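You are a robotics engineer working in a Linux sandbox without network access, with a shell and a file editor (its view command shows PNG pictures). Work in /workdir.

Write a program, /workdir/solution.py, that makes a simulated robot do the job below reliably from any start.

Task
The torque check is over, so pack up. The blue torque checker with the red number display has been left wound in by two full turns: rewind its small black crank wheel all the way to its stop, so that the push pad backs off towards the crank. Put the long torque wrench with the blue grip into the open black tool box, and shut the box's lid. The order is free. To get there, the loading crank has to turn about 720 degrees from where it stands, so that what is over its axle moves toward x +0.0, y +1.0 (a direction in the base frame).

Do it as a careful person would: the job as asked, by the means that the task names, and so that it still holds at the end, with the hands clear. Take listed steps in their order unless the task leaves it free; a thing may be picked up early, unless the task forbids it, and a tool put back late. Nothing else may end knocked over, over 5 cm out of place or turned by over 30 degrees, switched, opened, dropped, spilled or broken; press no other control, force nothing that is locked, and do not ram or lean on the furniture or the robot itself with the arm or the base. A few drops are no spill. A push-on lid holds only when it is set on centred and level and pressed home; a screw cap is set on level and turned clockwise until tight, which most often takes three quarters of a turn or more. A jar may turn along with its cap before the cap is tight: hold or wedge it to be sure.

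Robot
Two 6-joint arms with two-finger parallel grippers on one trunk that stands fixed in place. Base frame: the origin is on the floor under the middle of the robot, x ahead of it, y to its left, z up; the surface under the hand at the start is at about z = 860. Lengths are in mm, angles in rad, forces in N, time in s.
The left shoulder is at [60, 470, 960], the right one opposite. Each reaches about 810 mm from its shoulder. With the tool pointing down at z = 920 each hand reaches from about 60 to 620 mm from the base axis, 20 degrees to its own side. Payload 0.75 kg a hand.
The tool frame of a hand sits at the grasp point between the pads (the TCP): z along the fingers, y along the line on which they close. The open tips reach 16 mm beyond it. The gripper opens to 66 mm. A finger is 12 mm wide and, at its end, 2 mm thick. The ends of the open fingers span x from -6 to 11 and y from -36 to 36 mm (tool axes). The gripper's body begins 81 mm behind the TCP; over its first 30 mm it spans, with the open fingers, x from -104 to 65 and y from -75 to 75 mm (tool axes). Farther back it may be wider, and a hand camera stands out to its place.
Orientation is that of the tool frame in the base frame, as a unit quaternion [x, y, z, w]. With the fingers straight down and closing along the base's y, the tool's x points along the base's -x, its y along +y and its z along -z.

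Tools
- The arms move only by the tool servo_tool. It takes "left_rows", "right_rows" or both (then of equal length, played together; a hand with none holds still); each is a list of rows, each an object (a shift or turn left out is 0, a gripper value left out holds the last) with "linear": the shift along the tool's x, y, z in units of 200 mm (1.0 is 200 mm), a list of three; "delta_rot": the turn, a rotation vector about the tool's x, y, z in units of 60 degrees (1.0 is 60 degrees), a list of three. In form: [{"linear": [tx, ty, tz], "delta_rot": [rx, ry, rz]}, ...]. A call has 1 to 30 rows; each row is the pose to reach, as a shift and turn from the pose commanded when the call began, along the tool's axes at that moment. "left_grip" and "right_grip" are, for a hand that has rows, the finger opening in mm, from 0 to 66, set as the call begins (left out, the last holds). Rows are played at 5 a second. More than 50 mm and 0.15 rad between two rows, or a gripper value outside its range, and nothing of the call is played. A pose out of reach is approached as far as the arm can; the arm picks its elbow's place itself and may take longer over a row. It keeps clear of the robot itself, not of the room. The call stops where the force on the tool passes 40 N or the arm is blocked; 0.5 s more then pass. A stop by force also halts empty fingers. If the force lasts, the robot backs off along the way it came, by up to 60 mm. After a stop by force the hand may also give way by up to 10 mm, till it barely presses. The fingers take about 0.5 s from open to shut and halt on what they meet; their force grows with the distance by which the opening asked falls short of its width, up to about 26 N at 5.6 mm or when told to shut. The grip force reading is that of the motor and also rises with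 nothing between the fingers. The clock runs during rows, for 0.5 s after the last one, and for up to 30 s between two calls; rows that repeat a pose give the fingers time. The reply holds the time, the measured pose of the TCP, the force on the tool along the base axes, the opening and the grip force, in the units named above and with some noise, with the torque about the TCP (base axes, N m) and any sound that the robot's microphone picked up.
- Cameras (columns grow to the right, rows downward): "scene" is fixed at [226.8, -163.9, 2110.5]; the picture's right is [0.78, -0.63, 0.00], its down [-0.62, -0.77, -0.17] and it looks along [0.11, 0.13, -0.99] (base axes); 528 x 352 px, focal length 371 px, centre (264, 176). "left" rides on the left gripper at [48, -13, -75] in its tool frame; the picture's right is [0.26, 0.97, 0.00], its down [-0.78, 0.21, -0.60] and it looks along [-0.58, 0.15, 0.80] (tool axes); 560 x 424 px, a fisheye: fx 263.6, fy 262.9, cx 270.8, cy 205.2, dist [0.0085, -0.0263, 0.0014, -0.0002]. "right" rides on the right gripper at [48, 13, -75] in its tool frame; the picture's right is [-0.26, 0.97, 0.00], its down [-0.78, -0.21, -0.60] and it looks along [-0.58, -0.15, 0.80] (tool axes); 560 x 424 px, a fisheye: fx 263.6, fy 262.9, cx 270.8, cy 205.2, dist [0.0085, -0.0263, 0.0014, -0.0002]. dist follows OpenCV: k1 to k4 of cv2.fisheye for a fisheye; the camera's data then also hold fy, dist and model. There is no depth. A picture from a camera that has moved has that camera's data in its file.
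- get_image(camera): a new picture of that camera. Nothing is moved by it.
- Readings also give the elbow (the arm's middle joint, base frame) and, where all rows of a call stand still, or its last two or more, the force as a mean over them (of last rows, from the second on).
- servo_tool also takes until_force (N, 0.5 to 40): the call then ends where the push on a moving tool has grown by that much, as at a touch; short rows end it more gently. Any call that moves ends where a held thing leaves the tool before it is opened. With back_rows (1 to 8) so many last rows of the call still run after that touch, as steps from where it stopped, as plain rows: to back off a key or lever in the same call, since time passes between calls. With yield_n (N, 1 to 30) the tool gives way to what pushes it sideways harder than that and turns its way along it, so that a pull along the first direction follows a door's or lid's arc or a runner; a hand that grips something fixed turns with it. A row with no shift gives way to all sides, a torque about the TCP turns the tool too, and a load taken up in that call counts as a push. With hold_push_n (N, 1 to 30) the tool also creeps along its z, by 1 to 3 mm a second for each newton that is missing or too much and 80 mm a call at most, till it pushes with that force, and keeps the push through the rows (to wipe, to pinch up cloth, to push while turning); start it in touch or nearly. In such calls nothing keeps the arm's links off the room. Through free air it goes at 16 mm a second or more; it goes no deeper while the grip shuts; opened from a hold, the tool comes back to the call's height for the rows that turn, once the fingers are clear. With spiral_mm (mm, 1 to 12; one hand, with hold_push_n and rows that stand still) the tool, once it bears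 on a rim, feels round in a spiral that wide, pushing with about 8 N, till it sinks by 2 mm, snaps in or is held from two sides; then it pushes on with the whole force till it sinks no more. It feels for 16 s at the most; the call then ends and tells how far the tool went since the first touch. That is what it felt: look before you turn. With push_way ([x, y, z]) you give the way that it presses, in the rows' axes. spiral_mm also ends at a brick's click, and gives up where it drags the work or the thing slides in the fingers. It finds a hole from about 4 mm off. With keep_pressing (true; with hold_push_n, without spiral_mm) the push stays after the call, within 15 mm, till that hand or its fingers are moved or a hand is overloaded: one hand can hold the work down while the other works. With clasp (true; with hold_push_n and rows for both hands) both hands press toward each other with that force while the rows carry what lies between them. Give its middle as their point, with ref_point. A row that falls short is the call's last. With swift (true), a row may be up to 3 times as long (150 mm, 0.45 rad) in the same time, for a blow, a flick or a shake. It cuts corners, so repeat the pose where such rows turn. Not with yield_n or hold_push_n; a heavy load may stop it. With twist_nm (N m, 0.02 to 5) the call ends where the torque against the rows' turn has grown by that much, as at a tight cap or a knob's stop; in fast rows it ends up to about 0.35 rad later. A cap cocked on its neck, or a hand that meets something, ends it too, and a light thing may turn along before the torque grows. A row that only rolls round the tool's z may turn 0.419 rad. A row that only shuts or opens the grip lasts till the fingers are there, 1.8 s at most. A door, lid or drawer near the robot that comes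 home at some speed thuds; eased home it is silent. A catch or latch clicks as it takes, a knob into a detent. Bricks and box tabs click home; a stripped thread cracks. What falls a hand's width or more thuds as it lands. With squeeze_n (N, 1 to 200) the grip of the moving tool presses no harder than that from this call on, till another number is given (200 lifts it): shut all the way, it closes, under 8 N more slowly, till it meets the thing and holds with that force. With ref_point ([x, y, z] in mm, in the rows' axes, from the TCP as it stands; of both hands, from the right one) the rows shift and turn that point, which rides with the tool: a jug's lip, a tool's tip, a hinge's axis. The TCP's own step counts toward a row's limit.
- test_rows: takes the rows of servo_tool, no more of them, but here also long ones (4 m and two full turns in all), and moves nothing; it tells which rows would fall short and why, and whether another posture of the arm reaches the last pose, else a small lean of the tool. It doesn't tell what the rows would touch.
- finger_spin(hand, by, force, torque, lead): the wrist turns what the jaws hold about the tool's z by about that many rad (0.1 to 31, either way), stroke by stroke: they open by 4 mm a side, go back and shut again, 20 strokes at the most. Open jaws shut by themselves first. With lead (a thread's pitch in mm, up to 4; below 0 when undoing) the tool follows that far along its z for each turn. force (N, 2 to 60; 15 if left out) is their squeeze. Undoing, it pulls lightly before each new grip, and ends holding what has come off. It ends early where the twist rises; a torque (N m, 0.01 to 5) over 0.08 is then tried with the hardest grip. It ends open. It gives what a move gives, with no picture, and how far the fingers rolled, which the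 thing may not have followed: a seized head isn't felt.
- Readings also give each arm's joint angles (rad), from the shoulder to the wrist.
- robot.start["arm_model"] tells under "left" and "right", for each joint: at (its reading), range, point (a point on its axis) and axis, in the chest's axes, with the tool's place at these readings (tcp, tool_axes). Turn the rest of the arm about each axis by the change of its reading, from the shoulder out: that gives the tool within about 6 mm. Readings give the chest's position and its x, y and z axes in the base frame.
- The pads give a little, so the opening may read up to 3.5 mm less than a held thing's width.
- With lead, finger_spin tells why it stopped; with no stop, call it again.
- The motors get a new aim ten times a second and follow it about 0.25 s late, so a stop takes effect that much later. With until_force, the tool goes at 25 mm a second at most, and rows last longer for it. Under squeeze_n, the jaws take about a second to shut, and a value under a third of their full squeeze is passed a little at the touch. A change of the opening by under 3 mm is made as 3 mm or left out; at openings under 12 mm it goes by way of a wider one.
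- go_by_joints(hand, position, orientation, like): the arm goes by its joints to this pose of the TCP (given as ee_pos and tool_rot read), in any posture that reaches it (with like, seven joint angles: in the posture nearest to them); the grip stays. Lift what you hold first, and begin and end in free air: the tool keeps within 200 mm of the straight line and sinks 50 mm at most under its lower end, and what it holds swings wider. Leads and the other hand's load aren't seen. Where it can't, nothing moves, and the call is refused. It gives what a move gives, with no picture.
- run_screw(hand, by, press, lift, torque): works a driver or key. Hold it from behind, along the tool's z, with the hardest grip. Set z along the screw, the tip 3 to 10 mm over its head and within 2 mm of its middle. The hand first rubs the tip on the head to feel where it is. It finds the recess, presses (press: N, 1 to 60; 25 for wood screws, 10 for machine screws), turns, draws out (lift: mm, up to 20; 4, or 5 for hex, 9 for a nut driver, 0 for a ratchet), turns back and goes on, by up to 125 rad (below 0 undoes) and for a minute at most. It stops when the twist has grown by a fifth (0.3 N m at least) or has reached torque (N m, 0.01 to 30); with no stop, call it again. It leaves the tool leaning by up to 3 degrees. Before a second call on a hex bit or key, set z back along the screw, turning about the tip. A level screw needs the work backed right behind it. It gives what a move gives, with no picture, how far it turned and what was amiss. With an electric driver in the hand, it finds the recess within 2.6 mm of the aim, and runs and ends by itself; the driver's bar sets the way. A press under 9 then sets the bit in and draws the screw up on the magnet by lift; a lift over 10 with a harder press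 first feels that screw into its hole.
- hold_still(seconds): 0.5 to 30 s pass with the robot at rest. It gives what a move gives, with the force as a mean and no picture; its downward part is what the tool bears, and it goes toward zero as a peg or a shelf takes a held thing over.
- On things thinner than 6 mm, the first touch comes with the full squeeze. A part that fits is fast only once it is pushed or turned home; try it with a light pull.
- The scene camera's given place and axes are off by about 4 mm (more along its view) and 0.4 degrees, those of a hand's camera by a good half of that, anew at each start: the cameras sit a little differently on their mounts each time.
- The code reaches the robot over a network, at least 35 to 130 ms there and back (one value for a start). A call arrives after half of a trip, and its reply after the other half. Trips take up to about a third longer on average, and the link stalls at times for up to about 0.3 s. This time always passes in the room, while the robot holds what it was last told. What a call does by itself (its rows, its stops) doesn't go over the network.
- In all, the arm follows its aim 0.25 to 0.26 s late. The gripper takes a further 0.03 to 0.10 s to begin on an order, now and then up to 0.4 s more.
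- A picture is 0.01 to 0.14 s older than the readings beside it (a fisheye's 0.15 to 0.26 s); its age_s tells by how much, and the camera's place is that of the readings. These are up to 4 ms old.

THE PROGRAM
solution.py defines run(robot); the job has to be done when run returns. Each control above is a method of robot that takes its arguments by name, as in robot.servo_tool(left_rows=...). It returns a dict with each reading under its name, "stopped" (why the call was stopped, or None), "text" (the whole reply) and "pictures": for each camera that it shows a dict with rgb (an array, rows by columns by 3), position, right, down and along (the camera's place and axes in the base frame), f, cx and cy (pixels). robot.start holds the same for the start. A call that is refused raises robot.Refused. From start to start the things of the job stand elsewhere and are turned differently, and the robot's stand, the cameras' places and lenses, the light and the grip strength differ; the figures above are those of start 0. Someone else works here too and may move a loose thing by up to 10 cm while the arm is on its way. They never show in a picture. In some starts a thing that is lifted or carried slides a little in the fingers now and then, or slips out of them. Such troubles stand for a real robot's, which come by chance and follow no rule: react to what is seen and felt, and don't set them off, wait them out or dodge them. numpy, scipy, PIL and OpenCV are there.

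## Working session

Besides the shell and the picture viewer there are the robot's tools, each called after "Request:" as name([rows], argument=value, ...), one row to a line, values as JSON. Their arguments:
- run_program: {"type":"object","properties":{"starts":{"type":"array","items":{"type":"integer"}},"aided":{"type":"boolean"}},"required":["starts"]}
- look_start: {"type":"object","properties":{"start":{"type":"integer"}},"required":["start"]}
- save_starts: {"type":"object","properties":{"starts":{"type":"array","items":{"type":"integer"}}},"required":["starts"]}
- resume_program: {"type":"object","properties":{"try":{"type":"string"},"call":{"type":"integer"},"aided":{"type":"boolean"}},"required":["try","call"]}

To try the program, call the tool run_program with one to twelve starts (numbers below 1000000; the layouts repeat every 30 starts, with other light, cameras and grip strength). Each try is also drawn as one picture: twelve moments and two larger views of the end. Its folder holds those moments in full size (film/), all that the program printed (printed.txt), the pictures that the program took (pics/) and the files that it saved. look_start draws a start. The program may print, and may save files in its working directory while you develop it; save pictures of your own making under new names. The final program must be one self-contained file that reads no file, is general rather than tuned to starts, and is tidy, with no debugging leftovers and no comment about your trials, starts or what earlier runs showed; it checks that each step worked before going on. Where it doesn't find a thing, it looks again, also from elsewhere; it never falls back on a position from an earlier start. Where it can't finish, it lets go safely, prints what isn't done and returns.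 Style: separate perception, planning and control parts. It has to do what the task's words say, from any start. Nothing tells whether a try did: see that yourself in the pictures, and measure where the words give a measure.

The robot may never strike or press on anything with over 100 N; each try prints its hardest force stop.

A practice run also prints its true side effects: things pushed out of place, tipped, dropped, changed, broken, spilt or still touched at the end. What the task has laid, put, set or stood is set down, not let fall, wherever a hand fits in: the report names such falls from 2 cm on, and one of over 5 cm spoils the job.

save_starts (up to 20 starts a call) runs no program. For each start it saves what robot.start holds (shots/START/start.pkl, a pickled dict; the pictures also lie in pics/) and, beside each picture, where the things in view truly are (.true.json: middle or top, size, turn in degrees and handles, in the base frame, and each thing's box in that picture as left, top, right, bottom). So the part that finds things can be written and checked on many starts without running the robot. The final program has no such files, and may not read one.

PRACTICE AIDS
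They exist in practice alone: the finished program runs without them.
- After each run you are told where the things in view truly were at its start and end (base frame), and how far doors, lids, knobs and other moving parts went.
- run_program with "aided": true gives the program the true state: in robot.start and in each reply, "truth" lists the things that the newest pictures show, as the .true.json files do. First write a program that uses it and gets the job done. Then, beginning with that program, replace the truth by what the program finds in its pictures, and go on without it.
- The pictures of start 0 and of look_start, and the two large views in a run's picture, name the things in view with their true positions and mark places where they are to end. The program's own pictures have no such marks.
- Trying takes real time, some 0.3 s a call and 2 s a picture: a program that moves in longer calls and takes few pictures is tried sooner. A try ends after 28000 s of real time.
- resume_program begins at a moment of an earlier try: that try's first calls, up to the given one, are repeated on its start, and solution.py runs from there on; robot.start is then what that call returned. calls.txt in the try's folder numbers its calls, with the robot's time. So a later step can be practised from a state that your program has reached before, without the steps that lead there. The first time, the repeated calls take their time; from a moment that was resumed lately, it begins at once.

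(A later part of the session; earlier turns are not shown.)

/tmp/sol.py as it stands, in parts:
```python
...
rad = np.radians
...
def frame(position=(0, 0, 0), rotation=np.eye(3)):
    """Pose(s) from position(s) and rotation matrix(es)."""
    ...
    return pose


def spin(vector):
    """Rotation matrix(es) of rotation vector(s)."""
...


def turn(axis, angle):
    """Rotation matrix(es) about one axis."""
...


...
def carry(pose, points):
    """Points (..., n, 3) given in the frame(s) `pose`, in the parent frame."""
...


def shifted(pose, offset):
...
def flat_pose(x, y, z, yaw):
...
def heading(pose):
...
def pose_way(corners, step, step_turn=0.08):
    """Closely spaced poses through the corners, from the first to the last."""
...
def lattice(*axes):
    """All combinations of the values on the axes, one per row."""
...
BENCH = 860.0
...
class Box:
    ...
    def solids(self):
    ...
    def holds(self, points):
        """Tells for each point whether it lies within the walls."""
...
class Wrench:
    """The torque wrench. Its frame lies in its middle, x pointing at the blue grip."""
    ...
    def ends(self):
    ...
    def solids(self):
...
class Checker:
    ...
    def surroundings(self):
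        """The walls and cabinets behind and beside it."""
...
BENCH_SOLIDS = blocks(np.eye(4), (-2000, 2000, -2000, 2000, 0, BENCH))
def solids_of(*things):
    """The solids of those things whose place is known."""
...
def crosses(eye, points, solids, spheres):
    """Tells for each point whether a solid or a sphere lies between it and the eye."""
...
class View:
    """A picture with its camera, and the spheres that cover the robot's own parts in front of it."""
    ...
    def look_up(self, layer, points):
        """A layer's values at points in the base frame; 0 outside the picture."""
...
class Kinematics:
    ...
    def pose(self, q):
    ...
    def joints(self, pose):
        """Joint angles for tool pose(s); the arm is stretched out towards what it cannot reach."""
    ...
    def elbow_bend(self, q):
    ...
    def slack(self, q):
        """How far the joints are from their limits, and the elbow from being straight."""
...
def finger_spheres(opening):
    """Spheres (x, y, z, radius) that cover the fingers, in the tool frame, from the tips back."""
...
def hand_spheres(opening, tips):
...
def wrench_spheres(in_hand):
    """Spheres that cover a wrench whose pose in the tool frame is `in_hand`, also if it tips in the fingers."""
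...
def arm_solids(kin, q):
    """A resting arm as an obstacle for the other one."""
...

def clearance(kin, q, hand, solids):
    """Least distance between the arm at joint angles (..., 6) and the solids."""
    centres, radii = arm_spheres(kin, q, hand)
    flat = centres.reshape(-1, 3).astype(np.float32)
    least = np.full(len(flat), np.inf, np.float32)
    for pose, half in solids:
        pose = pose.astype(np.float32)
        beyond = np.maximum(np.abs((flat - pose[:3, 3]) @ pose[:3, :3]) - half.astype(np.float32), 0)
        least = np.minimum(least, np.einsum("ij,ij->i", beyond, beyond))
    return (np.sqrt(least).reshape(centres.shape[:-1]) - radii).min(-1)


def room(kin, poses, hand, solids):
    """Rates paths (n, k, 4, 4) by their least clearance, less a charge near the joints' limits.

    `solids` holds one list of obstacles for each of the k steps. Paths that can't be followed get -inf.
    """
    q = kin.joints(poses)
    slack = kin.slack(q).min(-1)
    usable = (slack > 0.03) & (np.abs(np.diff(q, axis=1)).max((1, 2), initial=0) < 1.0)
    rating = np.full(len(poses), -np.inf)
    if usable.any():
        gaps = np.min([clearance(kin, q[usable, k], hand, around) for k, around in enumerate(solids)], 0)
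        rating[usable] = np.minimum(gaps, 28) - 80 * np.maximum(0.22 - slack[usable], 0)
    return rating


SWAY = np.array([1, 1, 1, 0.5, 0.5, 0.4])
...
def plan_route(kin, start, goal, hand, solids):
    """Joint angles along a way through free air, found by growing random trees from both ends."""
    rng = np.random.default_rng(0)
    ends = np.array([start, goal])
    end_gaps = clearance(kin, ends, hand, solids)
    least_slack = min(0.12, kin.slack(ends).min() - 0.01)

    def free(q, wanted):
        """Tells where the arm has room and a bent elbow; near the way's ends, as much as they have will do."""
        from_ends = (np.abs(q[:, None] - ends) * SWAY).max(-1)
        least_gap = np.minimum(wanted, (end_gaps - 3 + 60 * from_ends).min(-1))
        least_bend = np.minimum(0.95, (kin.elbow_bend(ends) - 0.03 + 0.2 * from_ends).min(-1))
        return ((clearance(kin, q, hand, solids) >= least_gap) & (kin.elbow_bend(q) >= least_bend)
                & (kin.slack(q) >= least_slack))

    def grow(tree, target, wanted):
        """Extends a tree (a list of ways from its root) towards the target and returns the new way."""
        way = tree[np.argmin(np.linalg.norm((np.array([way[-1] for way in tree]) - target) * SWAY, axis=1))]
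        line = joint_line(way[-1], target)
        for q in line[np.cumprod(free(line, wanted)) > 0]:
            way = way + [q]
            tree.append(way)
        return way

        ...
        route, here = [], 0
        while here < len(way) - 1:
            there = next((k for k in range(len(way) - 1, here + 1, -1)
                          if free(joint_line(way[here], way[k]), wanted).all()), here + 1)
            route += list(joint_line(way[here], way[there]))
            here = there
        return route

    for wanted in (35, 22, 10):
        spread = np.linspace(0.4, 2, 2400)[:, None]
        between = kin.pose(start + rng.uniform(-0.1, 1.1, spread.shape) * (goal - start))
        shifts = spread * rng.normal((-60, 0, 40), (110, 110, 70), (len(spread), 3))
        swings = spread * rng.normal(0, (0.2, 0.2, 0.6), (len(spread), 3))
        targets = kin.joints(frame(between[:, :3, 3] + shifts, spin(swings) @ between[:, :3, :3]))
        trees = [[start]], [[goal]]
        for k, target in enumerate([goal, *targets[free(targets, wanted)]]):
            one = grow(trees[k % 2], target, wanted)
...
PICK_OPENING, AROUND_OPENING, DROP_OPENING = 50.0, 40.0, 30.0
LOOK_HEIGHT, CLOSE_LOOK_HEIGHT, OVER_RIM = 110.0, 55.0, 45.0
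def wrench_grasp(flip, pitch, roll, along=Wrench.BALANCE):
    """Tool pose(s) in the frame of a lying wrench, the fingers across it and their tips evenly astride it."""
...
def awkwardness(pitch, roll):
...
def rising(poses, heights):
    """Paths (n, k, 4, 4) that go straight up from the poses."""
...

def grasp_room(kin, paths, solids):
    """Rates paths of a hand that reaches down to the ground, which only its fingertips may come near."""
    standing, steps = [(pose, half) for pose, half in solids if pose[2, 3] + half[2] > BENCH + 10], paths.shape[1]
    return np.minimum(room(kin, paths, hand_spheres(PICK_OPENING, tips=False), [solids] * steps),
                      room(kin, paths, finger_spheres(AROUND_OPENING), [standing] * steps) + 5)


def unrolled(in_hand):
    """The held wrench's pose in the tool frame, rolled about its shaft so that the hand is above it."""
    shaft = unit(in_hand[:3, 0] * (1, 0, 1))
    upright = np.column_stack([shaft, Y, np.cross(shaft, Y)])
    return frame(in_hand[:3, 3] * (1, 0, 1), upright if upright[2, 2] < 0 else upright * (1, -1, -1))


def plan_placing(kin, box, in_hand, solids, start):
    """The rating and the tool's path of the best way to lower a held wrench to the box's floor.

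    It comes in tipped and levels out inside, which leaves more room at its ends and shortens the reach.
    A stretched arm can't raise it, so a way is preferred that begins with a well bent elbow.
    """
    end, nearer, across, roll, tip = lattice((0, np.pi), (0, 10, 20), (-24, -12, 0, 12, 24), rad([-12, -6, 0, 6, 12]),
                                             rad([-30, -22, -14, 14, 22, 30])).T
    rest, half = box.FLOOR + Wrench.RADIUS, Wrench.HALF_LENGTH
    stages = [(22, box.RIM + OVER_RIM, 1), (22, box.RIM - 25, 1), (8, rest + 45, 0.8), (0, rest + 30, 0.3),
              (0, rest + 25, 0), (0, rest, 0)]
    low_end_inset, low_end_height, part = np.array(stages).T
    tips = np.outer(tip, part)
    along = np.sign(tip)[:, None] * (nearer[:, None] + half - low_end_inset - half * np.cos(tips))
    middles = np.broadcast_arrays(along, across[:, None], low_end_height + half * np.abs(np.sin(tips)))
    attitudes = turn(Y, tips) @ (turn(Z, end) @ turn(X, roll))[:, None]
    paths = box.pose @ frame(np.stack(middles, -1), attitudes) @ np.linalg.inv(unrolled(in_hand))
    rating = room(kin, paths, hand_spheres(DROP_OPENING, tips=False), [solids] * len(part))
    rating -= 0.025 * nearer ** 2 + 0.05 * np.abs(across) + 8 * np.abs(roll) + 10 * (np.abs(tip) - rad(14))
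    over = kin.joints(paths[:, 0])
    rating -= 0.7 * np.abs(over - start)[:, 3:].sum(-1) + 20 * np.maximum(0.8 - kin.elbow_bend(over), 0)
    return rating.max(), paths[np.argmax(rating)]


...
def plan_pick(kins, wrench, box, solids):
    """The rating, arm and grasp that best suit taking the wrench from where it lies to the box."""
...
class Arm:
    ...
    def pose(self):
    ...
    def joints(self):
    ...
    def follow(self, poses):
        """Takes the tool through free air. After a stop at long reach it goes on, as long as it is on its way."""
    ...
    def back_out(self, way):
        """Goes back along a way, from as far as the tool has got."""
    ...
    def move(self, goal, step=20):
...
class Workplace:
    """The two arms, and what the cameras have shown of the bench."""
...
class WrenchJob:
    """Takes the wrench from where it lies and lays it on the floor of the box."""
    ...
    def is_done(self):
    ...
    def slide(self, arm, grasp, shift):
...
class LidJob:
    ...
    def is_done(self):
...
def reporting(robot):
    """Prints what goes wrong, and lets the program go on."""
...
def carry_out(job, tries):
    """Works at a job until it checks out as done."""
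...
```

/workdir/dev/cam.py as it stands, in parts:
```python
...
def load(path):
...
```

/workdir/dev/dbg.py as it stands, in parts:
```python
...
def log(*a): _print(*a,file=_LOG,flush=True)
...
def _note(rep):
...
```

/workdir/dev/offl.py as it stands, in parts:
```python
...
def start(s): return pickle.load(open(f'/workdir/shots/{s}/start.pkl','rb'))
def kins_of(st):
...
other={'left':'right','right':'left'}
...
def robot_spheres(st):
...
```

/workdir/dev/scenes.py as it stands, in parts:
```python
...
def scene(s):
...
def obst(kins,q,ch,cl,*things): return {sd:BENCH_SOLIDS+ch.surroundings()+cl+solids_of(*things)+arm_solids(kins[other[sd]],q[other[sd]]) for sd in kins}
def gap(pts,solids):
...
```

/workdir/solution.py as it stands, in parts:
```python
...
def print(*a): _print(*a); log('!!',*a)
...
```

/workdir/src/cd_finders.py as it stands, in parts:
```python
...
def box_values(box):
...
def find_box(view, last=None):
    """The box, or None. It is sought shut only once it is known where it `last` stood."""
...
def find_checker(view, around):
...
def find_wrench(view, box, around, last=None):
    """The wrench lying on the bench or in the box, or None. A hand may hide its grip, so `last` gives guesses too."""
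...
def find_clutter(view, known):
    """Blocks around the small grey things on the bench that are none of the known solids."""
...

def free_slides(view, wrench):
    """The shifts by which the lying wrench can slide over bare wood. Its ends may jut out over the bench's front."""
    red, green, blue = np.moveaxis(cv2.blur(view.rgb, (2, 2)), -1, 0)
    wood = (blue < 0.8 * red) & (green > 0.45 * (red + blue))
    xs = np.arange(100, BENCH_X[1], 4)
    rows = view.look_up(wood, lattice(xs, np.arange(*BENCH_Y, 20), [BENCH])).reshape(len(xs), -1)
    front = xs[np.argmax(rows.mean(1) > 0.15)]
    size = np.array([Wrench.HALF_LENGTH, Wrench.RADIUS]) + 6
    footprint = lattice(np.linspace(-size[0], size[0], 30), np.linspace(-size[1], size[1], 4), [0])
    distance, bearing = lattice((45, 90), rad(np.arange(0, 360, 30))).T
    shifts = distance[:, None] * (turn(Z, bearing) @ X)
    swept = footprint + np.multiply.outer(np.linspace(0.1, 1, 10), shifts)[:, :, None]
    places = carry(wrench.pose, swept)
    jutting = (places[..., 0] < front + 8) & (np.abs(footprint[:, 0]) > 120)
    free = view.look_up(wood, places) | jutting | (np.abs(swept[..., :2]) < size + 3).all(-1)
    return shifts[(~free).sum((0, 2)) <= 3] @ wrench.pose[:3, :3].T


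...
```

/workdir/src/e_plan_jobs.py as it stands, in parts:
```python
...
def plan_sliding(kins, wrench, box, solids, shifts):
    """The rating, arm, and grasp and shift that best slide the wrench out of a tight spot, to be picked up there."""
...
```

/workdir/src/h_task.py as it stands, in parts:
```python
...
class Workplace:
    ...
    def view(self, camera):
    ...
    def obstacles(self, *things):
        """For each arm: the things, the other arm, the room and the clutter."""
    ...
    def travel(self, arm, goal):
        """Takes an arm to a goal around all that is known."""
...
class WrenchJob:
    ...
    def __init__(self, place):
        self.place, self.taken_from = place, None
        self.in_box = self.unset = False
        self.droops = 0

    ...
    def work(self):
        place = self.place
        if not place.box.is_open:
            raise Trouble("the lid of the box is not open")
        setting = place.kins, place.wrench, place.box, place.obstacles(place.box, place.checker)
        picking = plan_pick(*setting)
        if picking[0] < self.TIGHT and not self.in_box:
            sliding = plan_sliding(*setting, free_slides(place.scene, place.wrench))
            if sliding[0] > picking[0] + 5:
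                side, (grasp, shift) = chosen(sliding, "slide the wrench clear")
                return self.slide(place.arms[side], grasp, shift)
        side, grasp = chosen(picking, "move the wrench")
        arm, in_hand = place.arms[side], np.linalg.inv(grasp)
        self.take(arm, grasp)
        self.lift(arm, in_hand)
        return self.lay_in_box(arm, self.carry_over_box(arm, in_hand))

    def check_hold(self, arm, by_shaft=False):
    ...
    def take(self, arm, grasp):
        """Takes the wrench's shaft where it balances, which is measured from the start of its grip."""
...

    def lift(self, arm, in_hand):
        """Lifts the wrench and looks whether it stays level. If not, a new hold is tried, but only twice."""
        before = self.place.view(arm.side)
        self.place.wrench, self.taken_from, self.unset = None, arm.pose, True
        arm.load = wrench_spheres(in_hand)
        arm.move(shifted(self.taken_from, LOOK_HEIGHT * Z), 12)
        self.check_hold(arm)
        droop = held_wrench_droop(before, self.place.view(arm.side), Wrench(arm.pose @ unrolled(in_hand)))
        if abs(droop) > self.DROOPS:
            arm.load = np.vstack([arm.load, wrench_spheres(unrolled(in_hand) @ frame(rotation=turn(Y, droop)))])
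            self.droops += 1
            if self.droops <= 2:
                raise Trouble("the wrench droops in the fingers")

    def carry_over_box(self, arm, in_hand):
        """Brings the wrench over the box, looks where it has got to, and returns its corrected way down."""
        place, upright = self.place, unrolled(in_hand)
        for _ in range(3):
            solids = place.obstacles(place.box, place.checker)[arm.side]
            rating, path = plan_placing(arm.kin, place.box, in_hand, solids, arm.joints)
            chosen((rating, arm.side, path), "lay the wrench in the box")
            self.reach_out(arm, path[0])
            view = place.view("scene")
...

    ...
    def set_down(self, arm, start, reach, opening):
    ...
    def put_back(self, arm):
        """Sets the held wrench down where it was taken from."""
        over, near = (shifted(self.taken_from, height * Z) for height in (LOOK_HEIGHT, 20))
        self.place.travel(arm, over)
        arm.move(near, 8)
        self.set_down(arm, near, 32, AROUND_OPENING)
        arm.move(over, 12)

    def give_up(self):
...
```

```bash
cd /workdir && python - <<'E'
import re
p='src/d_planning.py'; s=open(p).read()
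s=s.replace('''def clearance(kin, q, hand, solids):
    """Least distance between the arm at joint angles (..., 6) and the solids."""''','''def sphere_gaps(kin, q, hand, solids):
    """The distance to the solids of each sphere of the arm at joint angles (..., 6)."""''')
s=s.replace("return (np.sqrt(least).reshape(centres.shape[:-1]) - radii).min(-1)","return np.sqrt(least).reshape(centres.shape[:-1]) - radii")
s=s.replace("gaps = np.min([clearance(kin, q[usable, k], hand, around) for k, around in enumerate(solids)], 0)","gaps = np.min([sphere_gaps(kin, q[usable, k], hand, around) for k, around in enumerate(solids)], (0, 2))")
s=s.replace("end_gaps = clearance(kin, ends, hand, solids)","end_gaps = sphere_gaps(kin, ends, hand, solids)")
old=s[s.index("    def free(q, wanted):"):s.index("    def grow(tree")]
new='''    def free(q, wanted):
        """Tells where the arm has room and a bent elbow. Near the way's ends, as much as they have will do.

        But what comes nearer to a solid than the second of the wanted gaps must have been so near at that end.
        """
        from_ends = (np.abs(q[:, None] - ends) * SWAY).max(-1)
        eased = (end_gaps - 3 + 60 * from_ends[..., None]).min(1)
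        least_gaps = np.maximum(np.minimum(wanted[0], eased.min(1, keepdims=True)), np.minimum(wanted[1], eased))
        least_bend = np.minimum(0.95, (kin.elbow_bend(ends) - 0.03 + 0.2 * from_ends).min(-1))
        return ((sphere_gaps(kin, q, hand, solids) >= least_gaps).all(1) & (kin.elbow_bend(q) >= least_bend)
                & (kin.slack(q) >= least_slack))

'''
s=s.replace(old,new)
s=s.replace("for wanted in (35, 22, 10):","for wanted in ((35, 8), (22, 8), (10, 5), (10, -np.inf)):")
open(p,'w').write(s)

p='src/e_plan_jobs.py'; s=open(p).read()
old=s[s.index("def grasp_room("):s.index("def unrolled(")]
new='''def standing(solids):
    """The solids other than the bench and the box's floor."""
    return [(pose, half) for pose, half in solids if pose[2, 3] + half[2] > BENCH + 10]


def grasp_room(kin, paths, solids):
    """Rates paths of a hand that reaches down to the ground, which only its fingertips may come near."""
    steps = paths.shape[1]
    return np.minimum(room(kin, paths, hand_spheres(PICK_OPENING, tips=False), [solids] * steps),
                      room(kin, paths, finger_spheres(AROUND_OPENING), [standing(solids)] * steps) + 5)


'''
s=s.replace(old,new)
new2='''def plan_lifting(kin, wrench, grasp, solids):
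    """The shifts by which the held wrench best gets into the open; it may lie under the lid or close to a wall."""
    distance, bearing = lattice((0, 25, 50, 80, 120), rad(np.arange(0, 360, 20))).T
    aside = distance[:, None] * (turn(Z, bearing) @ X)
    shifts = np.stack([aside / 2 + 30 * Z, aside + 60 * Z, aside + LOOK_HEIGHT * Z], 1)
    paths = shifted(wrench.pose @ grasp, shifts)
    hand = np.vstack([hand_spheres(2 * Wrench.SHAFT_RADIUS, tips=False), wrench_spheres(np.linalg.inv(grasp))])
    rating = sum(room(kin, paths[:, first:], hand, [standing(solids)] * (3 - first)) for first in range(3))
    rating -= 0.25 * distance + 60 * np.maximum(1.1 - kin.elbow_bend(kin.joints(paths[:, -1])), 0)
    return shifts[np.argmax(rating)]


def plan_placing('''
s=s.replace("def plan_placing(",new2,1)
open(p,'w').write(s)
E
./mk.sh; cd dev; grep -n "clearance" /tmp/sol.py; cat > t_carry.py <<'E'
from scenes import *
import sol as NEW, importlib.util
sp=importlib.util.spec_from_file_location('oldsol','/workdir/runs/048_start215/solution.py'); OLD=importlib.util.module_from_spec(sp); sys.modules['oldsol']=OLD; sp.loader.exec_module(OLD)
def shove(w,box,ch,cl,rng):
    while True:
        a=rng.uniform(0,2*np.pi); w2=Wrench(shifted(w.pose,rng.uniform(60,100)*np.array([np.cos(a),np.sin(a),0]))@flat_pose(0,0,0,rng.uniform(-.2,.2)))
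        pts=carry(w2.pose,np.outer(np.linspace(-155,155,30),X))
        if gap(pts,cl+solids_of(box,ch))>23 and not box.holds(pts).any() and pts[:,0].min()>ch.pose[0,3]-270 and pts[:,0].max()<ch.pose[0,3]+250: return w2
def true_gap(kin,way,err,in_hand,solids):
    """way: read poses; err(read)->true"""
    way=pose_way(np.array(way),5,0.02); T=err(way)
    pts=carry(T@in_hand,np.outer(np.linspace(-153,153,40),X)).reshape(-1,3)
    h=hand_spheres(16,False); c=carry(T,h[:,:3])
    hg=min((np.linalg.norm(np.maximum(np.abs((c-p[:3,3])@p[:3,:3])-hh,0),axis=-1)-h[:,3]).min() for p,hh in solids)
    return gap(pts,solids)-13,hg
if __name__=='__main__':
  for s in map(int,sys.argv[1:]):
    kins,q,box,ch,w,cl=scene(s); rng=np.random.default_rng(s); S=obst(kins,q,ch,cl,box,ch); out=[]
    cands=[shove(w,box,ch,cl,rng) for _ in range(25)]
    lg=[gap(carry(shifted(c.pose,110*Z),np.outer(np.linspace(-155,155,30),X)),box.solids()) for c in cands]
    for w2 in [w]+[cands[i] for i in np.argsort(lg)[[0,2,5]]]:
        r,side,g=plan_pick(kins,w2,box,S)
        if side is None or r<-32: out.append('NONE %.0f'%r); continue
        kin=kins[side]; inh=np.linalg.inv(g); T0=w2.pose@g
        dp=rng.normal(0,8,3)*(1,1,0.5); dR=spin(rng.normal(0,0.03,3))
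        R0=frame(T0[:3,3]+dp,dR@T0[:3,:3]); E=np.linalg.inv(R0)@T0; err=lambda P:P@E
        hand=np.vstack([hand_spheres(16,True),wrench_spheres(inh)]); res=[]
        sh=plan_lifting(kin,w2,g,S[side])
        for M,shifts in ((OLD,[110*Z]),(NEW,sh)):
            way=[R0,*shifted(R0,np.array(shifts))]; q0=kin.joints(way[-1]); t=time.time()
            rt,path=plan_placing(kin,box,inh,S[side],q0)
            try: route=kin.pose(M.plan_route(kin,q0,kin.joints(path[0]),hand,S[side]))
            except M.Trouble: res.append('NOWAY'); continue
            a=true_gap(kin,way,err,inh,standing(S[side])); b=true_gap(kin,[way[-1],*route],err,inh,standing(S[side]))
            res.append('L%.0f R%.0f/%.0f t%.0f'%(a[0],*b,time.time()-t))
        out.append('r%.0f d%.0f [%s]'%(r,np.linalg.norm(sh[-1,:2]),' -> '.join(res)))
    print(s,' | '.join(out),flush=True)
E
(python t_carry.py 0 1 2 3 4 5 6 7 8 9 > /tmp/c1.txt 2>&1 &) ; python t_carry.py 10 11 12 13 14 15 16 17 18 19 > /tmp/c2.txt 2>&1; sleep 20; cat /tmp/c1.txt /tmp/c2.txt
```

```text
895:    """Rates paths (n, k, 4, 4) by their least clearance, less a charge near the joints' limits.
0 r23 d0 [L41 R41/79 t1 -> L41 R41/79 t2] | r4 d80 [L10 R10/53 t1 -> L10 R55/70 t1] | r11 d25 [L33 R33/55 t1 -> L33 R53/72 t1] | r13 d0 [L44 R44/62 t1 -> L44 R44/62 t1]
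1 r13 d0 [L30 R46/69 t1 -> L30 R46/69 t0] | r11 d50 [L14 R14/68 t1 -> L14 R54/68 t0] | r15 d25 [L14 R14/78 t0 -> L14 R39/81 t1] | r14 d25 [L20 R20/68 t0 -> L20 R27/68 t1]
2 r16 d0 [L59 R57/85 t1 -> L59 R57/85 t2] | r-6 d25 [L25 R25/45 t1 -> L25 R47/51 t0] | r1 d25 [L45 R45/49 t1 -> L45 R45/71 t1] | r8 d25 [L57 R49/56 t0 -> L57 R49/53 t1]
3 r12 d0 [L48 R47/30 t1 -> L48 R47/30 t1] | r1 d50 [L22 R22/32 t1 -> L25 R48/77 t2] | r13 d0 [L49 R27/28 t1 -> L49 R27/28 t2] | r14 d0 [L58 R53/28 t2 -> L58 R53/28 t1]
4 r10 d0 [L77 R53/83 t1 -> L77 R53/83 t1] | r-1 d25 [L41 R49/56 t0 -> L41 R48/65 t1] | r8 d25 [L66 R47/52 t0 -> L66 R40/47 t1] | r10 d0 [L55 R59/46 t1 -> L55 R59/46 t1]
5 r-12 d0 [L79 R45/90 t1 -> L79 R45/90 t1] | r-11 d50 [L-4 R-4/68 t1 -> L28 R44/101 t1] | r-11 d25 [L24 R24/56 t1 -> L38 R34/70 t1] | r-11 d0 [L37 R31/40 t1 -> L37 R31/40 t1]
6 r7 d0 [L54 R44/76 t2 -> L54 R44/76 t1] | r-10 d50 [L-10 R-10/28 t1 -> L10 R36/75 t1] | r-12 d50 [L7 R7/12 t0 -> L30 R43/62 t1] | r7 d25 [L24 R19/68 t1 -> L35 R35/80 t1]
7 r22 d0 [L32 R43/49 t1 -> L32 R43/49 t1] | r3 d80 [L11 R4/51 t2 -> L11 R60/73 t1] | r8 d50 [L17 R17/38 t2 -> L17 R48/70 t2] | r11 d50 [L28 R27/55 t1 -> L28 R47/75 t1]
8 r5 d0 [L64 R32/62 t2 -> L64 R32/62 t2] | r-10 d80 [L11 R-10/35 t1 -> L11 R57/100 t1] | r-11 d50 [L17 R17/16 t2 -> L17 R55/59 t2] | r-10 d50 [L22 R22/51 t0 -> L22 R56/85 t0]
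9 r-5 d25 [L42 R42/43 t1 -> L42 R59/65 t0] | r-15 d50 [L19 R19/38 t1 -> L19 R48/70 t0] | r-17 d50 [L23 R23/32 t0 -> L23 R45/64 t0] | r-10 d50 [L34 R36/40 t1 -> L34 R53/60 t0]
10 r15 d0 [L35 R61/78 t1 -> L35 R61/78 t0] | r-0 d25 [L21 R20/45 t1 -> L21 R35/62 t1] | r-0 d25 [L24 R22/48 t1 -> L24 R27/65 t1] | r3 d25 [L34 R34/51 t1 -> L34 R42/54 t0]
11 r19 d0 [L36 R36/50 t1 -> L36 R36/50 t1] | r21 d25 [L20 R20/94 t1 -> L20 R41/92 t1] | r21 d0 [L52 R34/75 t1 -> L52 R34/75 t1] | r21 d0 [L86 R43/47 t2 -> L86 R43/47 t2]
12 r20 d0 [L38 R38/73 t0 -> L38 R38/73 t1] | r20 d25 [L15 R15/87 t1 -> L15 R40/84 t0] | r20 d0 [L37 R37/88 t0 -> L37 R37/88 t0] | r-5 d50 [L13 R48/40 t0 -> L13 R40/56 t0]
13 r19 d0 [L62 R42/80 t2 -> L62 R42/80 t1] | r11 d25 [L30 R30/60 t1 -> L30 R52/78 t1] | r14 d0 [L43 R40/59 t1 -> L43 R40/59 t1] | r12 d0 [L53 R44/58 t0 -> L53 R44/58 t1]
14 r22 d0 [L56 R46/56 t1 -> L56 R46/56 t1] | r13 d50 [L21 R21/26 t1 -> L21 R59/75 t1] | r11 d50 [L22 R22/30 t2 -> L22 R51/78 t1] | r11 d25 [L29 R29/35 t1 -> L32 R50/59 t1]
15 r2 d25 [L50 R41/50 t1 -> L35 R52/67 t1] | r-16 d50 [L11 R11/-4 t1 -> L11 R51/46 t1] | r-12 d50 [L23 R23/30 t1 -> L25 R38/74 t1] | r-1 d25 [L38 R38/40 t1 -> L38 R50/63 t1]
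16 r9 d0 [L40 R50/73 t1 -> L40 R50/73 t0] | r-8 d25 [L11 R11/50 t1 -> L11 R32/67 t1] | r15 d25 [L14 R14/80 t0 -> L14 R39/80 t0] | r15 d25 [L26 R26/89 t1 -> L26 R38/89 t1]
17 r16 d25 [L23 R27/83 t1 -> L23 R28/82 t2] | r16 d25 [L14 R14/56 t1 -> L14 R39/42 t1] | r16 d25 [L27 R27/44 t2 -> L27 R37/53 t2] | r16 d0 [L43 R36/49 t1 -> L43 R36/49 t2]
18 r16 d0 [L55 R54/71 t1 -> L55 R54/71 t0] | r13 d50 [L15 R24/78 t1 -> L15 R45/78 t1] | r22 d0 [L35 R35/87 t1 -> L35 R35/87 t0] | r23 d0 [L66 R35/62 t1 -> L66 R35/62 t1]
19 r22 d0 [L37 R27/74 t0 -> L37 R27/74 t0] | r2 d80 [L15 R8/50 t0 -> L15 R62/73 t0] | r15 d50 [L17 R16/58 t0 -> L17 R38/77 t0] | r8 d50 [L26 R26/54 t0 -> L26 R59/72 t0]
```

```bash
cd /workdir && python - <<'E'
p='src/e_plan_jobs.py'; s=open(p).read()
old=s[s.index("def plan_lifting("):s.index("def plan_placing(")]
new='''def plan_lifting(kin, wrench, grasp, solids):
    """The shifts by which the held wrench best gets into the open; it may lie under the lid or close to a wall."""
    distance, bearing = lattice((0, 25, 50, 80, 120), rad(np.arange(0, 360, 20))).T
    aside = distance[:, None] * (turn(Z, bearing) @ X)
    shifts = aside[:, None] * np.c_[[0, 0.5, 1, 1]] + np.outer((20, 35, 60, LOOK_HEIGHT), Z)
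    paths = shifted(wrench.pose @ grasp, shifts)
    hand = np.vstack([hand_spheres(2 * Wrench.SHAFT_RADIUS, tips=False), wrench_spheres(np.linalg.inv(grasp))])
    rating = sum(room(kin, paths[:, -last:], hand, [standing(solids)] * last) for last in (1, 2, 3))
    rating -= 0.25 * distance + 60 * np.maximum(1.1 - kin.elbow_bend(kin.joints(paths[:, -1])), 0)
    return shifts[np.argmax(rating)]


'''
s=s.replace(old,new); open(p,'w').write(s)

p='src/h_task.py'; s=open(p).read()
s=s.replace("self.place, self.taken_from = place, None","self.place, self.way_up = place, None")
s=s.replace('''        arm, in_hand = place.arms[side], np.linalg.inv(grasp)
        self.take(arm, grasp)
        self.lift(arm, in_hand)
''','''        arm, in_hand = place.arms[side], np.linalg.inv(grasp)
        shifts = plan_lifting(arm.kin, place.wrench, grasp, solids[side])
        self.take(arm, grasp)
        self.lift(arm, in_hand, shifts)
''')
s=s.replace('''        setting = place.kins, place.wrench, place.box, place.obstacles(place.box, place.checker)
''','''        solids = place.obstacles(place.box, place.checker)
        setting = place.kins, place.wrench, place.box, solids
''')
s=s.replace("free_slides(place.scene, place.wrench)","free_slides(place.scene, place.wrench, place.box)")
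s=s.replace("def lift(self, arm, in_hand):","def lift(self, arm, in_hand, shifts):")
s=s.replace('''        self.place.wrench, self.taken_from, self.unset = None, arm.pose, True
        arm.load = wrench_spheres(in_hand)
        arm.move(shifted(self.taken_from, LOOK_HEIGHT * Z), 12)
''','''        self.place.wrench, self.way_up, self.unset = None, pose_way(shifted(arm.pose, shifts), 12), True
        arm.load = wrench_spheres(in_hand)
        arm.follow([shifted(arm.pose, shifts[0] / 2), *self.way_up])
''')
s=s.replace('''        over, near = (shifted(self.taken_from, height * Z) for height in (LOOK_HEIGHT, 20))
        self.place.travel(arm, over)
        arm.move(near, 8)
        self.set_down(arm, near, 32, AROUND_OPENING)
        arm.move(over, 12)
''','''        self.place.travel(arm, self.way_up[-1])
        arm.back_out(self.way_up)
        self.set_down(arm, self.way_up[0], 32, AROUND_OPENING)
        arm.move(shifted(self.way_up[0], 90 * Z), 12)
''')
open(p,'w').write(s)

p='src/cd_finders.py'; s=open(p).read()
s=s.replace('''def free_slides(view, wrench):
    """The shifts by which the lying wrench can slide over bare wood. Its ends may jut out over the bench's front."""''','''def free_slides(view, wrench, box):
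    """The shifts by which the lying wrench can slide over bare wood.

    Its ends may jut out over the bench's front. Where the box hides the wood, it must not go farther back.
    """''')
s=s.replace('''    free = view.look_up(wood, places) | jutting | (np.abs(swept[..., :2]) < size + 3).all(-1)
    return shifts[(~free).sum((0, 2)) <= 3] @ wrench.pose[:3, :3].T
''','''    shifts = shifts @ wrench.pose[:3, :3].T
    grown = [(pose, half + 6) for pose, half in box.solids()]
    hidden = crosses(view.pose[:3, 3], places.reshape(-1, 3), grown, np.empty((0, 4))).reshape(jutting.shape)
    hidden &= ~box.holds(places) & (shifts[:, :1] < 10)
    free = view.look_up(wood, places) | jutting | hidden | (np.abs(swept[..., :2]) < size + 3).all(-1)
    return shifts[(~free).sum((0, 2)) <= 3]
''')
open(p,'w').write(s)
E
./mk.sh; cd dev; cat > t_215b.py <<'E'
from offl import *
d='/workdir/runs/048_start215/pics/'
st=start(5); kins,q=kins_of(st)
for f in ('018','100'):
    v=View(load(d+f+'_scene.png'),robot_spheres(st))
    box=find_box(v); ch=find_checker(v,box.solids()); w=find_wrench(v,box,ch.solids())
    print(box_values(box),w.pose[:3,3],np.degrees(heading(w.pose)),carry(np.linalg.inv(box.pose),w.ends()))
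    cl=find_clutter(v,solids_of(box,ch,w)); print([(p[:2,3].round(),h.round()) for p,h in cl])
    S={s:BENCH_SOLIDS+ch.surroundings()+cl+solids_of(box,ch)+arm_solids(kins[other[s]],q[other[s]]) for s in kins}
    p=plan_pick(kins,w,box,S); print(p[0],p[1])
    if p[1]: print(plan_lifting(kins[p[1]],w,p[2],S[p[1]]))
    sh=free_slides(v,w,box); print(sh.round().tolist()); t=time.time()
    ps=plan_sliding(kins,w,box,S,sh); print(ps,time.time()-t)
E
python t_215b.py
```

```text
[472.07 131.17  -1.8    1.84] [ 490.98 -151.68  873.  ] -159.79875336080966 [[179.16 222.    13.  ]
 [362.57 -54.74  13.  ]]
[(array([ 614., -352.]), array([36., 24., 33.]))]
-9.127545286724377 right
[[  0.     0.    20.  ]
 [ -4.34 -24.62  35.  ]
 [ -8.68 -49.24  60.  ]
 [ -8.68 -49.24 110.  ]]
[[-42.0, -16.0, 0.0], [-29.0, -35.0, 0.0], [-8.0, -44.0, 0.0], [8.0, 44.0, 0.0], [-16.0, 42.0, 0.0], [-35.0, 29.0, 0.0], [-15.0, -89.0, 0.0]]
(np.float64(-7.5285558281940075), 'right', (array([[-1.,  0.,  0., 90.],
       [ 0.,  1.,  0.,  0.],
       [ 0.,  0., -1.,  4.],
       [ 0.,  0.,  0.,  1.]]), array([-42.23, -15.54,   0.  ]))) 1.996922254562378
[455.86 197.64  -1.83   1.84] [491.47 -53.75 873.  ] -126.97077205002508 [[ 80.82 161.    13.  ]
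 [387.81  34.57  13.  ]]
[(array([752., -16.]), array([18.,  6., 33.])), (array([ 614., -352.]), array([36., 24., 33.]))]
-inf None
[[-27.0, -36.0, 0.0], [-5.0, -45.0, 0.0], [-54.0, -72.0, 0.0], [-11.0, -89.0, 0.0]]
(-inf, None, None) 0.8860480785369873
```

```bash
cd /workdir && cat mk.sh && cat > dev/x_near.py <<'E'
def _gap(pts,solids): return min(np.linalg.norm(np.maximum(np.abs((pts-p[:3,3])@p[:3,:3])-h,0),axis=1).min() for p,h in solids)
def run(robot):
    _note(robot.start)
    place=Workplace(robot); job=WrenchJob(place); job.is_done(); w=place.wrench; S=place.obstacles(place.box,place.checker)
    line=np.outer(np.linspace(-155,155,40),X); best=[]
    along, flip, pitch, roll = lattice((90,140), (0, np.pi), rad(np.arange(-40, 41, 20)), rad(np.arange(-18, 19, 9))).T
    grasps=wrench_grasp(flip,pitch,roll,along); holds=w.pose@grasps
    for sh in free_slides(place.scene,w,place.box):
      for k in (1,1.12):
        pts=carry(shifted(w.pose,k*sh),line)
        if _gap(pts,standing(S['right']))<28: continue
        paths=np.concatenate([rising(holds,(110,40,0)),rising(shifted(holds,k*sh),(0,60))],1)
        r=grasp_room(place.kins['right'],paths,S['right'])-awkwardness(pitch,roll)
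        if r.max()>0: best.append((_gap(pts+110*Z,place.box.solids()),k*sh,grasps[np.argmax(r)]))
    g,sh,grasp=min(best,key=lambda b:b[0]); log('!! set-up',g,sh)
    with reporting(robot): job.slide(place.arms['right'],grasp,sh)
    _pl=plan_lifting
    def pl(*a):
        r=_pl(*a); log('  # plan_lifting',r[-1]); return r
    globals()['plan_lifting']=pl
    globals()['plan_sliding']=lambda *a:(-99,None,None)
    print(carry_out(job,6))
E
./mk.sh dev/x_near.py; python dev/t_lint.py; cd dev; python t_carry.py 5 6 8 | cut -c1-250
```

```text
#!/bin/bash
# usage: mk.sh [experiment files...]   builds /tmp/sol.py and solution.py
cd /workdir; cat $(LC_ALL=C ls src/*.py) > /tmp/sol.py
if [ $# -gt 0 ]; then cat /tmp/sol.py dev/dbg.py "$@" > solution.py; fi
unused: ['_', '__init__', 'run']
unused local solids {'values'}
unused local solids {'values'}
5 r-12 d0 [L79 R45/90 t0 -> L79 R45/90 t0] | r-11 d50 [L-4 R-4/68 t0 -> L28 R44/101 t0] | r-11 d25 [L24 R24/56 t0 -> L38 R34/70 t1] | r-11 d0 [L37 R31/40 t0 -> L37 R31/40 t0]
6 r7 d0 [L54 R44/76 t0 -> L54 R44/76 t0] | r-10 d50 [L-10 R-10/28 t0 -> L10 R36/75 t1] | r-12 d50 [L7 R7/12 t0 -> L30 R43/62 t0] | r7 d25 [L24 R19/68 t1 -> L35 R35/80 t0]
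8 r5 d0 [L64 R32/62 t0 -> L64 R32/62 t0] | r-10 d80 [L11 R-10/35 t0 -> L11 R57/100 t0] | r-11 d50 [L17 R17/16 t1 -> L17 R55/59 t1] | r-10 d50 [L22 R22/51 t0 -> L22 R56/85 t0]
```

Request:
run_program(starts=[215,216,218,225], aided=true)

```text
start 215: the program ran to its end; ended at 232 s after 125 calls; force stops 0; side effects: none; picture: runs/050_start215/film.png
truly, at the start (base frame, mm): loading crank middle [558.0, 420.0, 919.0], turned to 720.0 degrees (shut 0.0, open 1080.0); torque wrench middle [514.0, -233.0, 873.0], turned -168.0 degrees; tool box middle [464.0, 134.0, 921.0], turned -103.0 degrees; tool box lid middle [634.0, 94.0, 1077.0], turned to 105.0 degrees (shut 0.0, open 105.0); tool battery middle [600.0, -341.0, 892.0], turned -90.0 degrees; red rag middle [503.0, -701.0, 861.0], its own corners [[374.0, -638.0, 861.0], [436.0, -825.0, 862.0], [625.0, -763.0, 861.0], [563.0, -576.0, 861.0]], 100% lying open; torque checker push pad middle [674.0, 420.0, 919.0], slid to -0.0 (shut 0.0, open 26.0)
truly, at the end (base frame, mm): loading crank middle [558.0, 420.0, 919.0], turned to 720.0 degrees (shut 0.0, open 1080.0); torque wrench middle [469.0, 117.0, 877.0], turned -104.0 degrees; tool box middle [464.0, 134.0, 922.0], turned -103.0 degrees; tool box lid middle [634.0, 94.0, 1077.0], turned to 105.0 degrees (shut 0.0, open 105.0); tool battery middle [600.0, -341.0, 892.0], turned -90.0 degrees; red rag middle [503.0, -701.0, 861.0], its own corners [[374.0, -638.0, 861.0], [436.0, -825.0, 862.0], [625.0, -763.0, 861.0], [563.0, -576.0, 861.0]], 100% lying open; torque checker push pad middle [674.0, 420.0, 919.0], slid to -0.0 (shut 0.0, open 26.0)
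truly, parts that move: loading crank turns from 0 (shut) to 1080 (open) degrees: 720 at the start, 720 to 720 on the way, 720 at the end; tool box lid turns from 0 (shut) to 105 (open) degrees: 105 at the start, 105 to 105 on the way, 105 at the end; torque checker push pad slides from 0 (shut) to 26 (open) mm: -0 at the start, -0 to -0 on the way, -0 at the end; thirty millimetre black bolt drawer slides from 0 (shut) to 126 (open) mm: 0 at the start, 0 to 0 on the way, 0 at the end; twelve millimetre black bolt drawer slides from 0 (shut) to 126 (open) mm: 0 at the start, 0 to 0 on the way, 0 at the end; twelve millimetre brass bolt drawer slides from 0 (shut) to 126 (open) mm: 0 at the start, 0 to 0 on the way, 0 at the end; thirty millimetre stainless bolt drawer slides from 0 (shut) to 126 (open) mm: 0 at the start, 0 to 0 on the way, 0 at the end; thirty-five millimetre black bolt drawer slides from 0 (shut) to 126 (open) mm: 0 at the start, 0 to 0 on the way, 0 at the end
Trouble: the wrench is not where it was
True

start 216: the program ran to its end; ended at 182 s after 99 calls; force stops 0; side effects: none; picture: runs/050_start216/film.png
truly, at the start (base frame, mm): loading crank middle [508.0, 420.0, 919.0], turned to 720.0 degrees (shut 0.0, open 1080.0); torque wrench middle [480.0, -184.0, 873.0], turned -176.0 degrees; tool box middle [404.0, 151.0, 921.0], turned -101.0 degrees; tool box lid middle [575.0, 118.0, 1077.0], turned to 105.0 degrees (shut 0.0, open 105.0); torque checker push pad middle [624.0, 420.0, 919.0], slid to -0.0 (shut 0.0, open 26.0); red rag middle [453.0, -701.0, 861.0], its own corners [[324.0, -638.0, 861.0], [386.0, -825.0, 862.0], [575.0, -763.0, 861.0], [513.0, -576.0, 861.0]], 100% lying open; tool battery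 middle [550.0, -281.0, 892.0], turned -90.0 degrees
truly, at the end (base frame, mm): loading crank middle [508.0, 420.0, 919.0], turned to 720.0 degrees (shut 0.0, open 1080.0); torque wrench middle [411.0, 142.0, 877.0], turned -100.0 degrees; tool box middle [404.0, 151.0, 922.0], turned -101.0 degrees; tool box lid middle [575.0, 118.0, 1077.0], turned to 105.0 degrees (shut 0.0, open 105.0); torque checker push pad middle [624.0, 420.0, 919.0], slid to -0.0 (shut 0.0, open 26.0); red rag middle [453.0, -701.0, 861.0], its own corners [[324.0, -638.0, 861.0], [386.0, -825.0, 862.0], [575.0, -763.0, 861.0], [513.0, -576.0, 861.0]], 100% lying open; tool battery middle [550.0, -281.0, 892.0], turned -90.0 degrees
truly, parts that move: loading crank turns from 0 (shut) to 1080 (open) degrees: 720 at the start, 720 to 720 on the way, 720 at the end; tool box lid turns from 0 (shut) to 105 (open) degrees: 105 at the start, 105 to 105 on the way, 105 at the end; torque checker push pad slides from 0 (shut) to 26 (open) mm: -0 at the start, -0 to -0 on the way, -0 at the end; thirty millimetre black bolt drawer slides from 0 (shut) to 126 (open) mm: 0 at the start, 0 to 0 on the way, 0 at the end; twelve millimetre black bolt drawer slides from 0 (shut) to 126 (open) mm: 0 at the start, 0 to 0 on the way, 0 at the end; twelve millimetre brass bolt drawer slides from 0 (shut) to 126 (open) mm: 0 at the start, 0 to 0 on the way, 0 at the end; thirty millimetre stainless bolt drawer slides from 0 (shut) to 126 (open) mm: 0 at the start, 0 to 0 on the way, 0 at the end; twelve millimetre stainless bolt drawer slides from 0 (shut) to 126 (open) mm: 0 at the start, 0 to 0 on the way, 0 at the end
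Trouble: the wrench is not where it was
Trouble: the wrench is not where it was
True

start 218: the program ran to its end; ended at 206 s after 116 calls; force stops 0; side effects: none; picture: runs/050_start218/film.png
truly, at the start (base frame, mm): loading crank middle [558.0, 420.0, 919.0], turned to 720.0 degrees (shut 0.0, open 1080.0); torque wrench middle [536.0, -183.0, 873.0], turned 173.0 degrees; tool box middle [424.0, 110.0, 921.0], turned -88.0 degrees; tool box lid middle [598.0, 115.0, 1077.0], turned to 105.0 degrees (shut 0.0, open 105.0); red rag middle [503.0, -701.0, 861.0], its own corners [[374.0, -638.0, 861.0], [436.0, -825.0, 862.0], [625.0, -763.0, 861.0], [563.0, -576.0, 861.0]], 100% lying open; tool battery middle [600.0, -301.0, 892.0], turned -90.0 degrees; torque checker push pad middle [674.0, 420.0, 919.0], slid to -0.0 (shut 0.0, open 26.0)
truly, at the end (base frame, mm): loading crank middle [558.0, 420.0, 919.0], turned to 720.0 degrees (shut 0.0, open 1080.0); torque wrench middle [446.0, 101.0, 877.0], turned -89.0 degrees; tool box middle [424.0, 110.0, 922.0], turned -88.0 degrees; tool box lid middle [598.0, 115.0, 1077.0], turned to 105.0 degrees (shut 0.0, open 105.0); red rag middle [503.0, -701.0, 861.0], its own corners [[374.0, -638.0, 861.0], [436.0, -825.0, 862.0], [625.0, -763.0, 861.0], [563.0, -576.0, 861.0]], 100% lying open; tool battery middle [600.0, -301.0, 892.0], turned -90.0 degrees; torque checker push pad middle [674.0, 420.0, 919.0], slid to -0.0 (shut 0.0, open 26.0)
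truly, parts that move: loading crank turns from 0 (shut) to 1080 (open) degrees: 720 at the start, 720 to 720 on the way, 720 at the end; tool box lid turns from 0 (shut) to 105 (open) degrees: 105 at the start, 105 to 105 on the way, 105 at the end; torque checker push pad slides from 0 (shut) to 26 (open) mm: -0 at the start, -0 to -0 on the way, -0 at the end; battery charger power switch turns from 0 (shut) to 90 (open) degrees: 0 at the start, 0 to 0 on the way, 0 at the end; thirty millimetre black bolt drawer slides from 0 (shut) to 126 (open) mm: 0 at the start, 0 to 0 on the way, 0 at the end; twelve millimetre black bolt drawer slides from 0 (shut) to 126 (open) mm: 0 at the start, 0 to 0 on the way, 0 at the end; twelve millimetre brass bolt drawer slides from 0 (shut) to 126 (open) mm: 0 at the start, 0 to 0 on the way, 0 at the end; thirty millimetre stainless bolt drawer slides from 0 (shut) to 126 (open) mm: 0 at the start, 0 to 0 on the way, 0 at the end
True

start 225: the program crashed; ended at 0 s after 1 calls; force stops 0; side effects: none; picture: runs/050_start225/film.png
truly, at the start (base frame, mm): loading crank middle [508.0, 470.0, 919.0], turned to 720.0 degrees (shut 0.0, open 1080.0); torque wrench middle [515.0, -184.0, 873.0], turned -13.0 degrees; tool box middle [431.0, 106.0, 921.0], turned -98.0 degrees; tool box lid middle [604.0, 82.0, 1077.0], turned to 105.0 degrees (shut 0.0, open 105.0); red rag middle [453.0, -651.0, 861.0], its own corners [[324.0, -588.0, 861.0], [386.0, -775.0, 862.0], [575.0, -713.0, 861.0], [513.0, -526.0, 861.0]], 100% lying open; tool battery middle [550.0, -299.0, 892.0], turned -90.0 degrees; torque checker push pad middle [624.0, 470.0, 919.0], slid to -0.0 (shut 0.0, open 26.0)
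truly, at the end (base frame, mm): loading crank middle [508.0, 470.0, 919.0], turned to 720.0 degrees (shut 0.0, open 1080.0); torque wrench middle [515.0, -184.0, 873.0], turned -13.0 degrees; tool box middle [431.0, 106.0, 921.0], turned -98.0 degrees; tool box lid middle [604.0, 82.0, 1077.0], turned to 105.0 degrees (shut 0.0, open 105.0); red rag middle [453.0, -651.0, 861.0], its own corners [[324.0, -588.0, 861.0], [386.0, -775.0, 862.0], [575.0, -713.0, 861.0], [513.0, -526.0, 861.0]], 100% lying open; tool battery middle [550.0, -299.0, 892.0], turned -90.0 degrees; torque checker push pad middle [624.0, 470.0, 919.0], slid to -0.0 (shut 0.0, open 26.0)
truly, parts that move: loading crank turns from 0 (shut) to 1080 (open) degrees: 720 at the start, 720 to 720 on the way, 720 at the end; tool box lid turns from 0 (shut) to 105 (open) degrees: 105 at the start, 105 to 105 on the way, 105 at the end; torque checker push pad slides from 0 (shut) to 26 (open) mm: -0 at the start, -0 to -0 on the way, -0 at the end
Traceback (most recent call last):
  File "solution.py", line 1901, in run
    g,sh,grasp=min(best,key=lambda b:b[0]); log('!! set-up',g,sh)
               ~~~^^^^^^^^^^^^^^^^^^^^^^^^
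ValueError: min() iterable argument is empty
```

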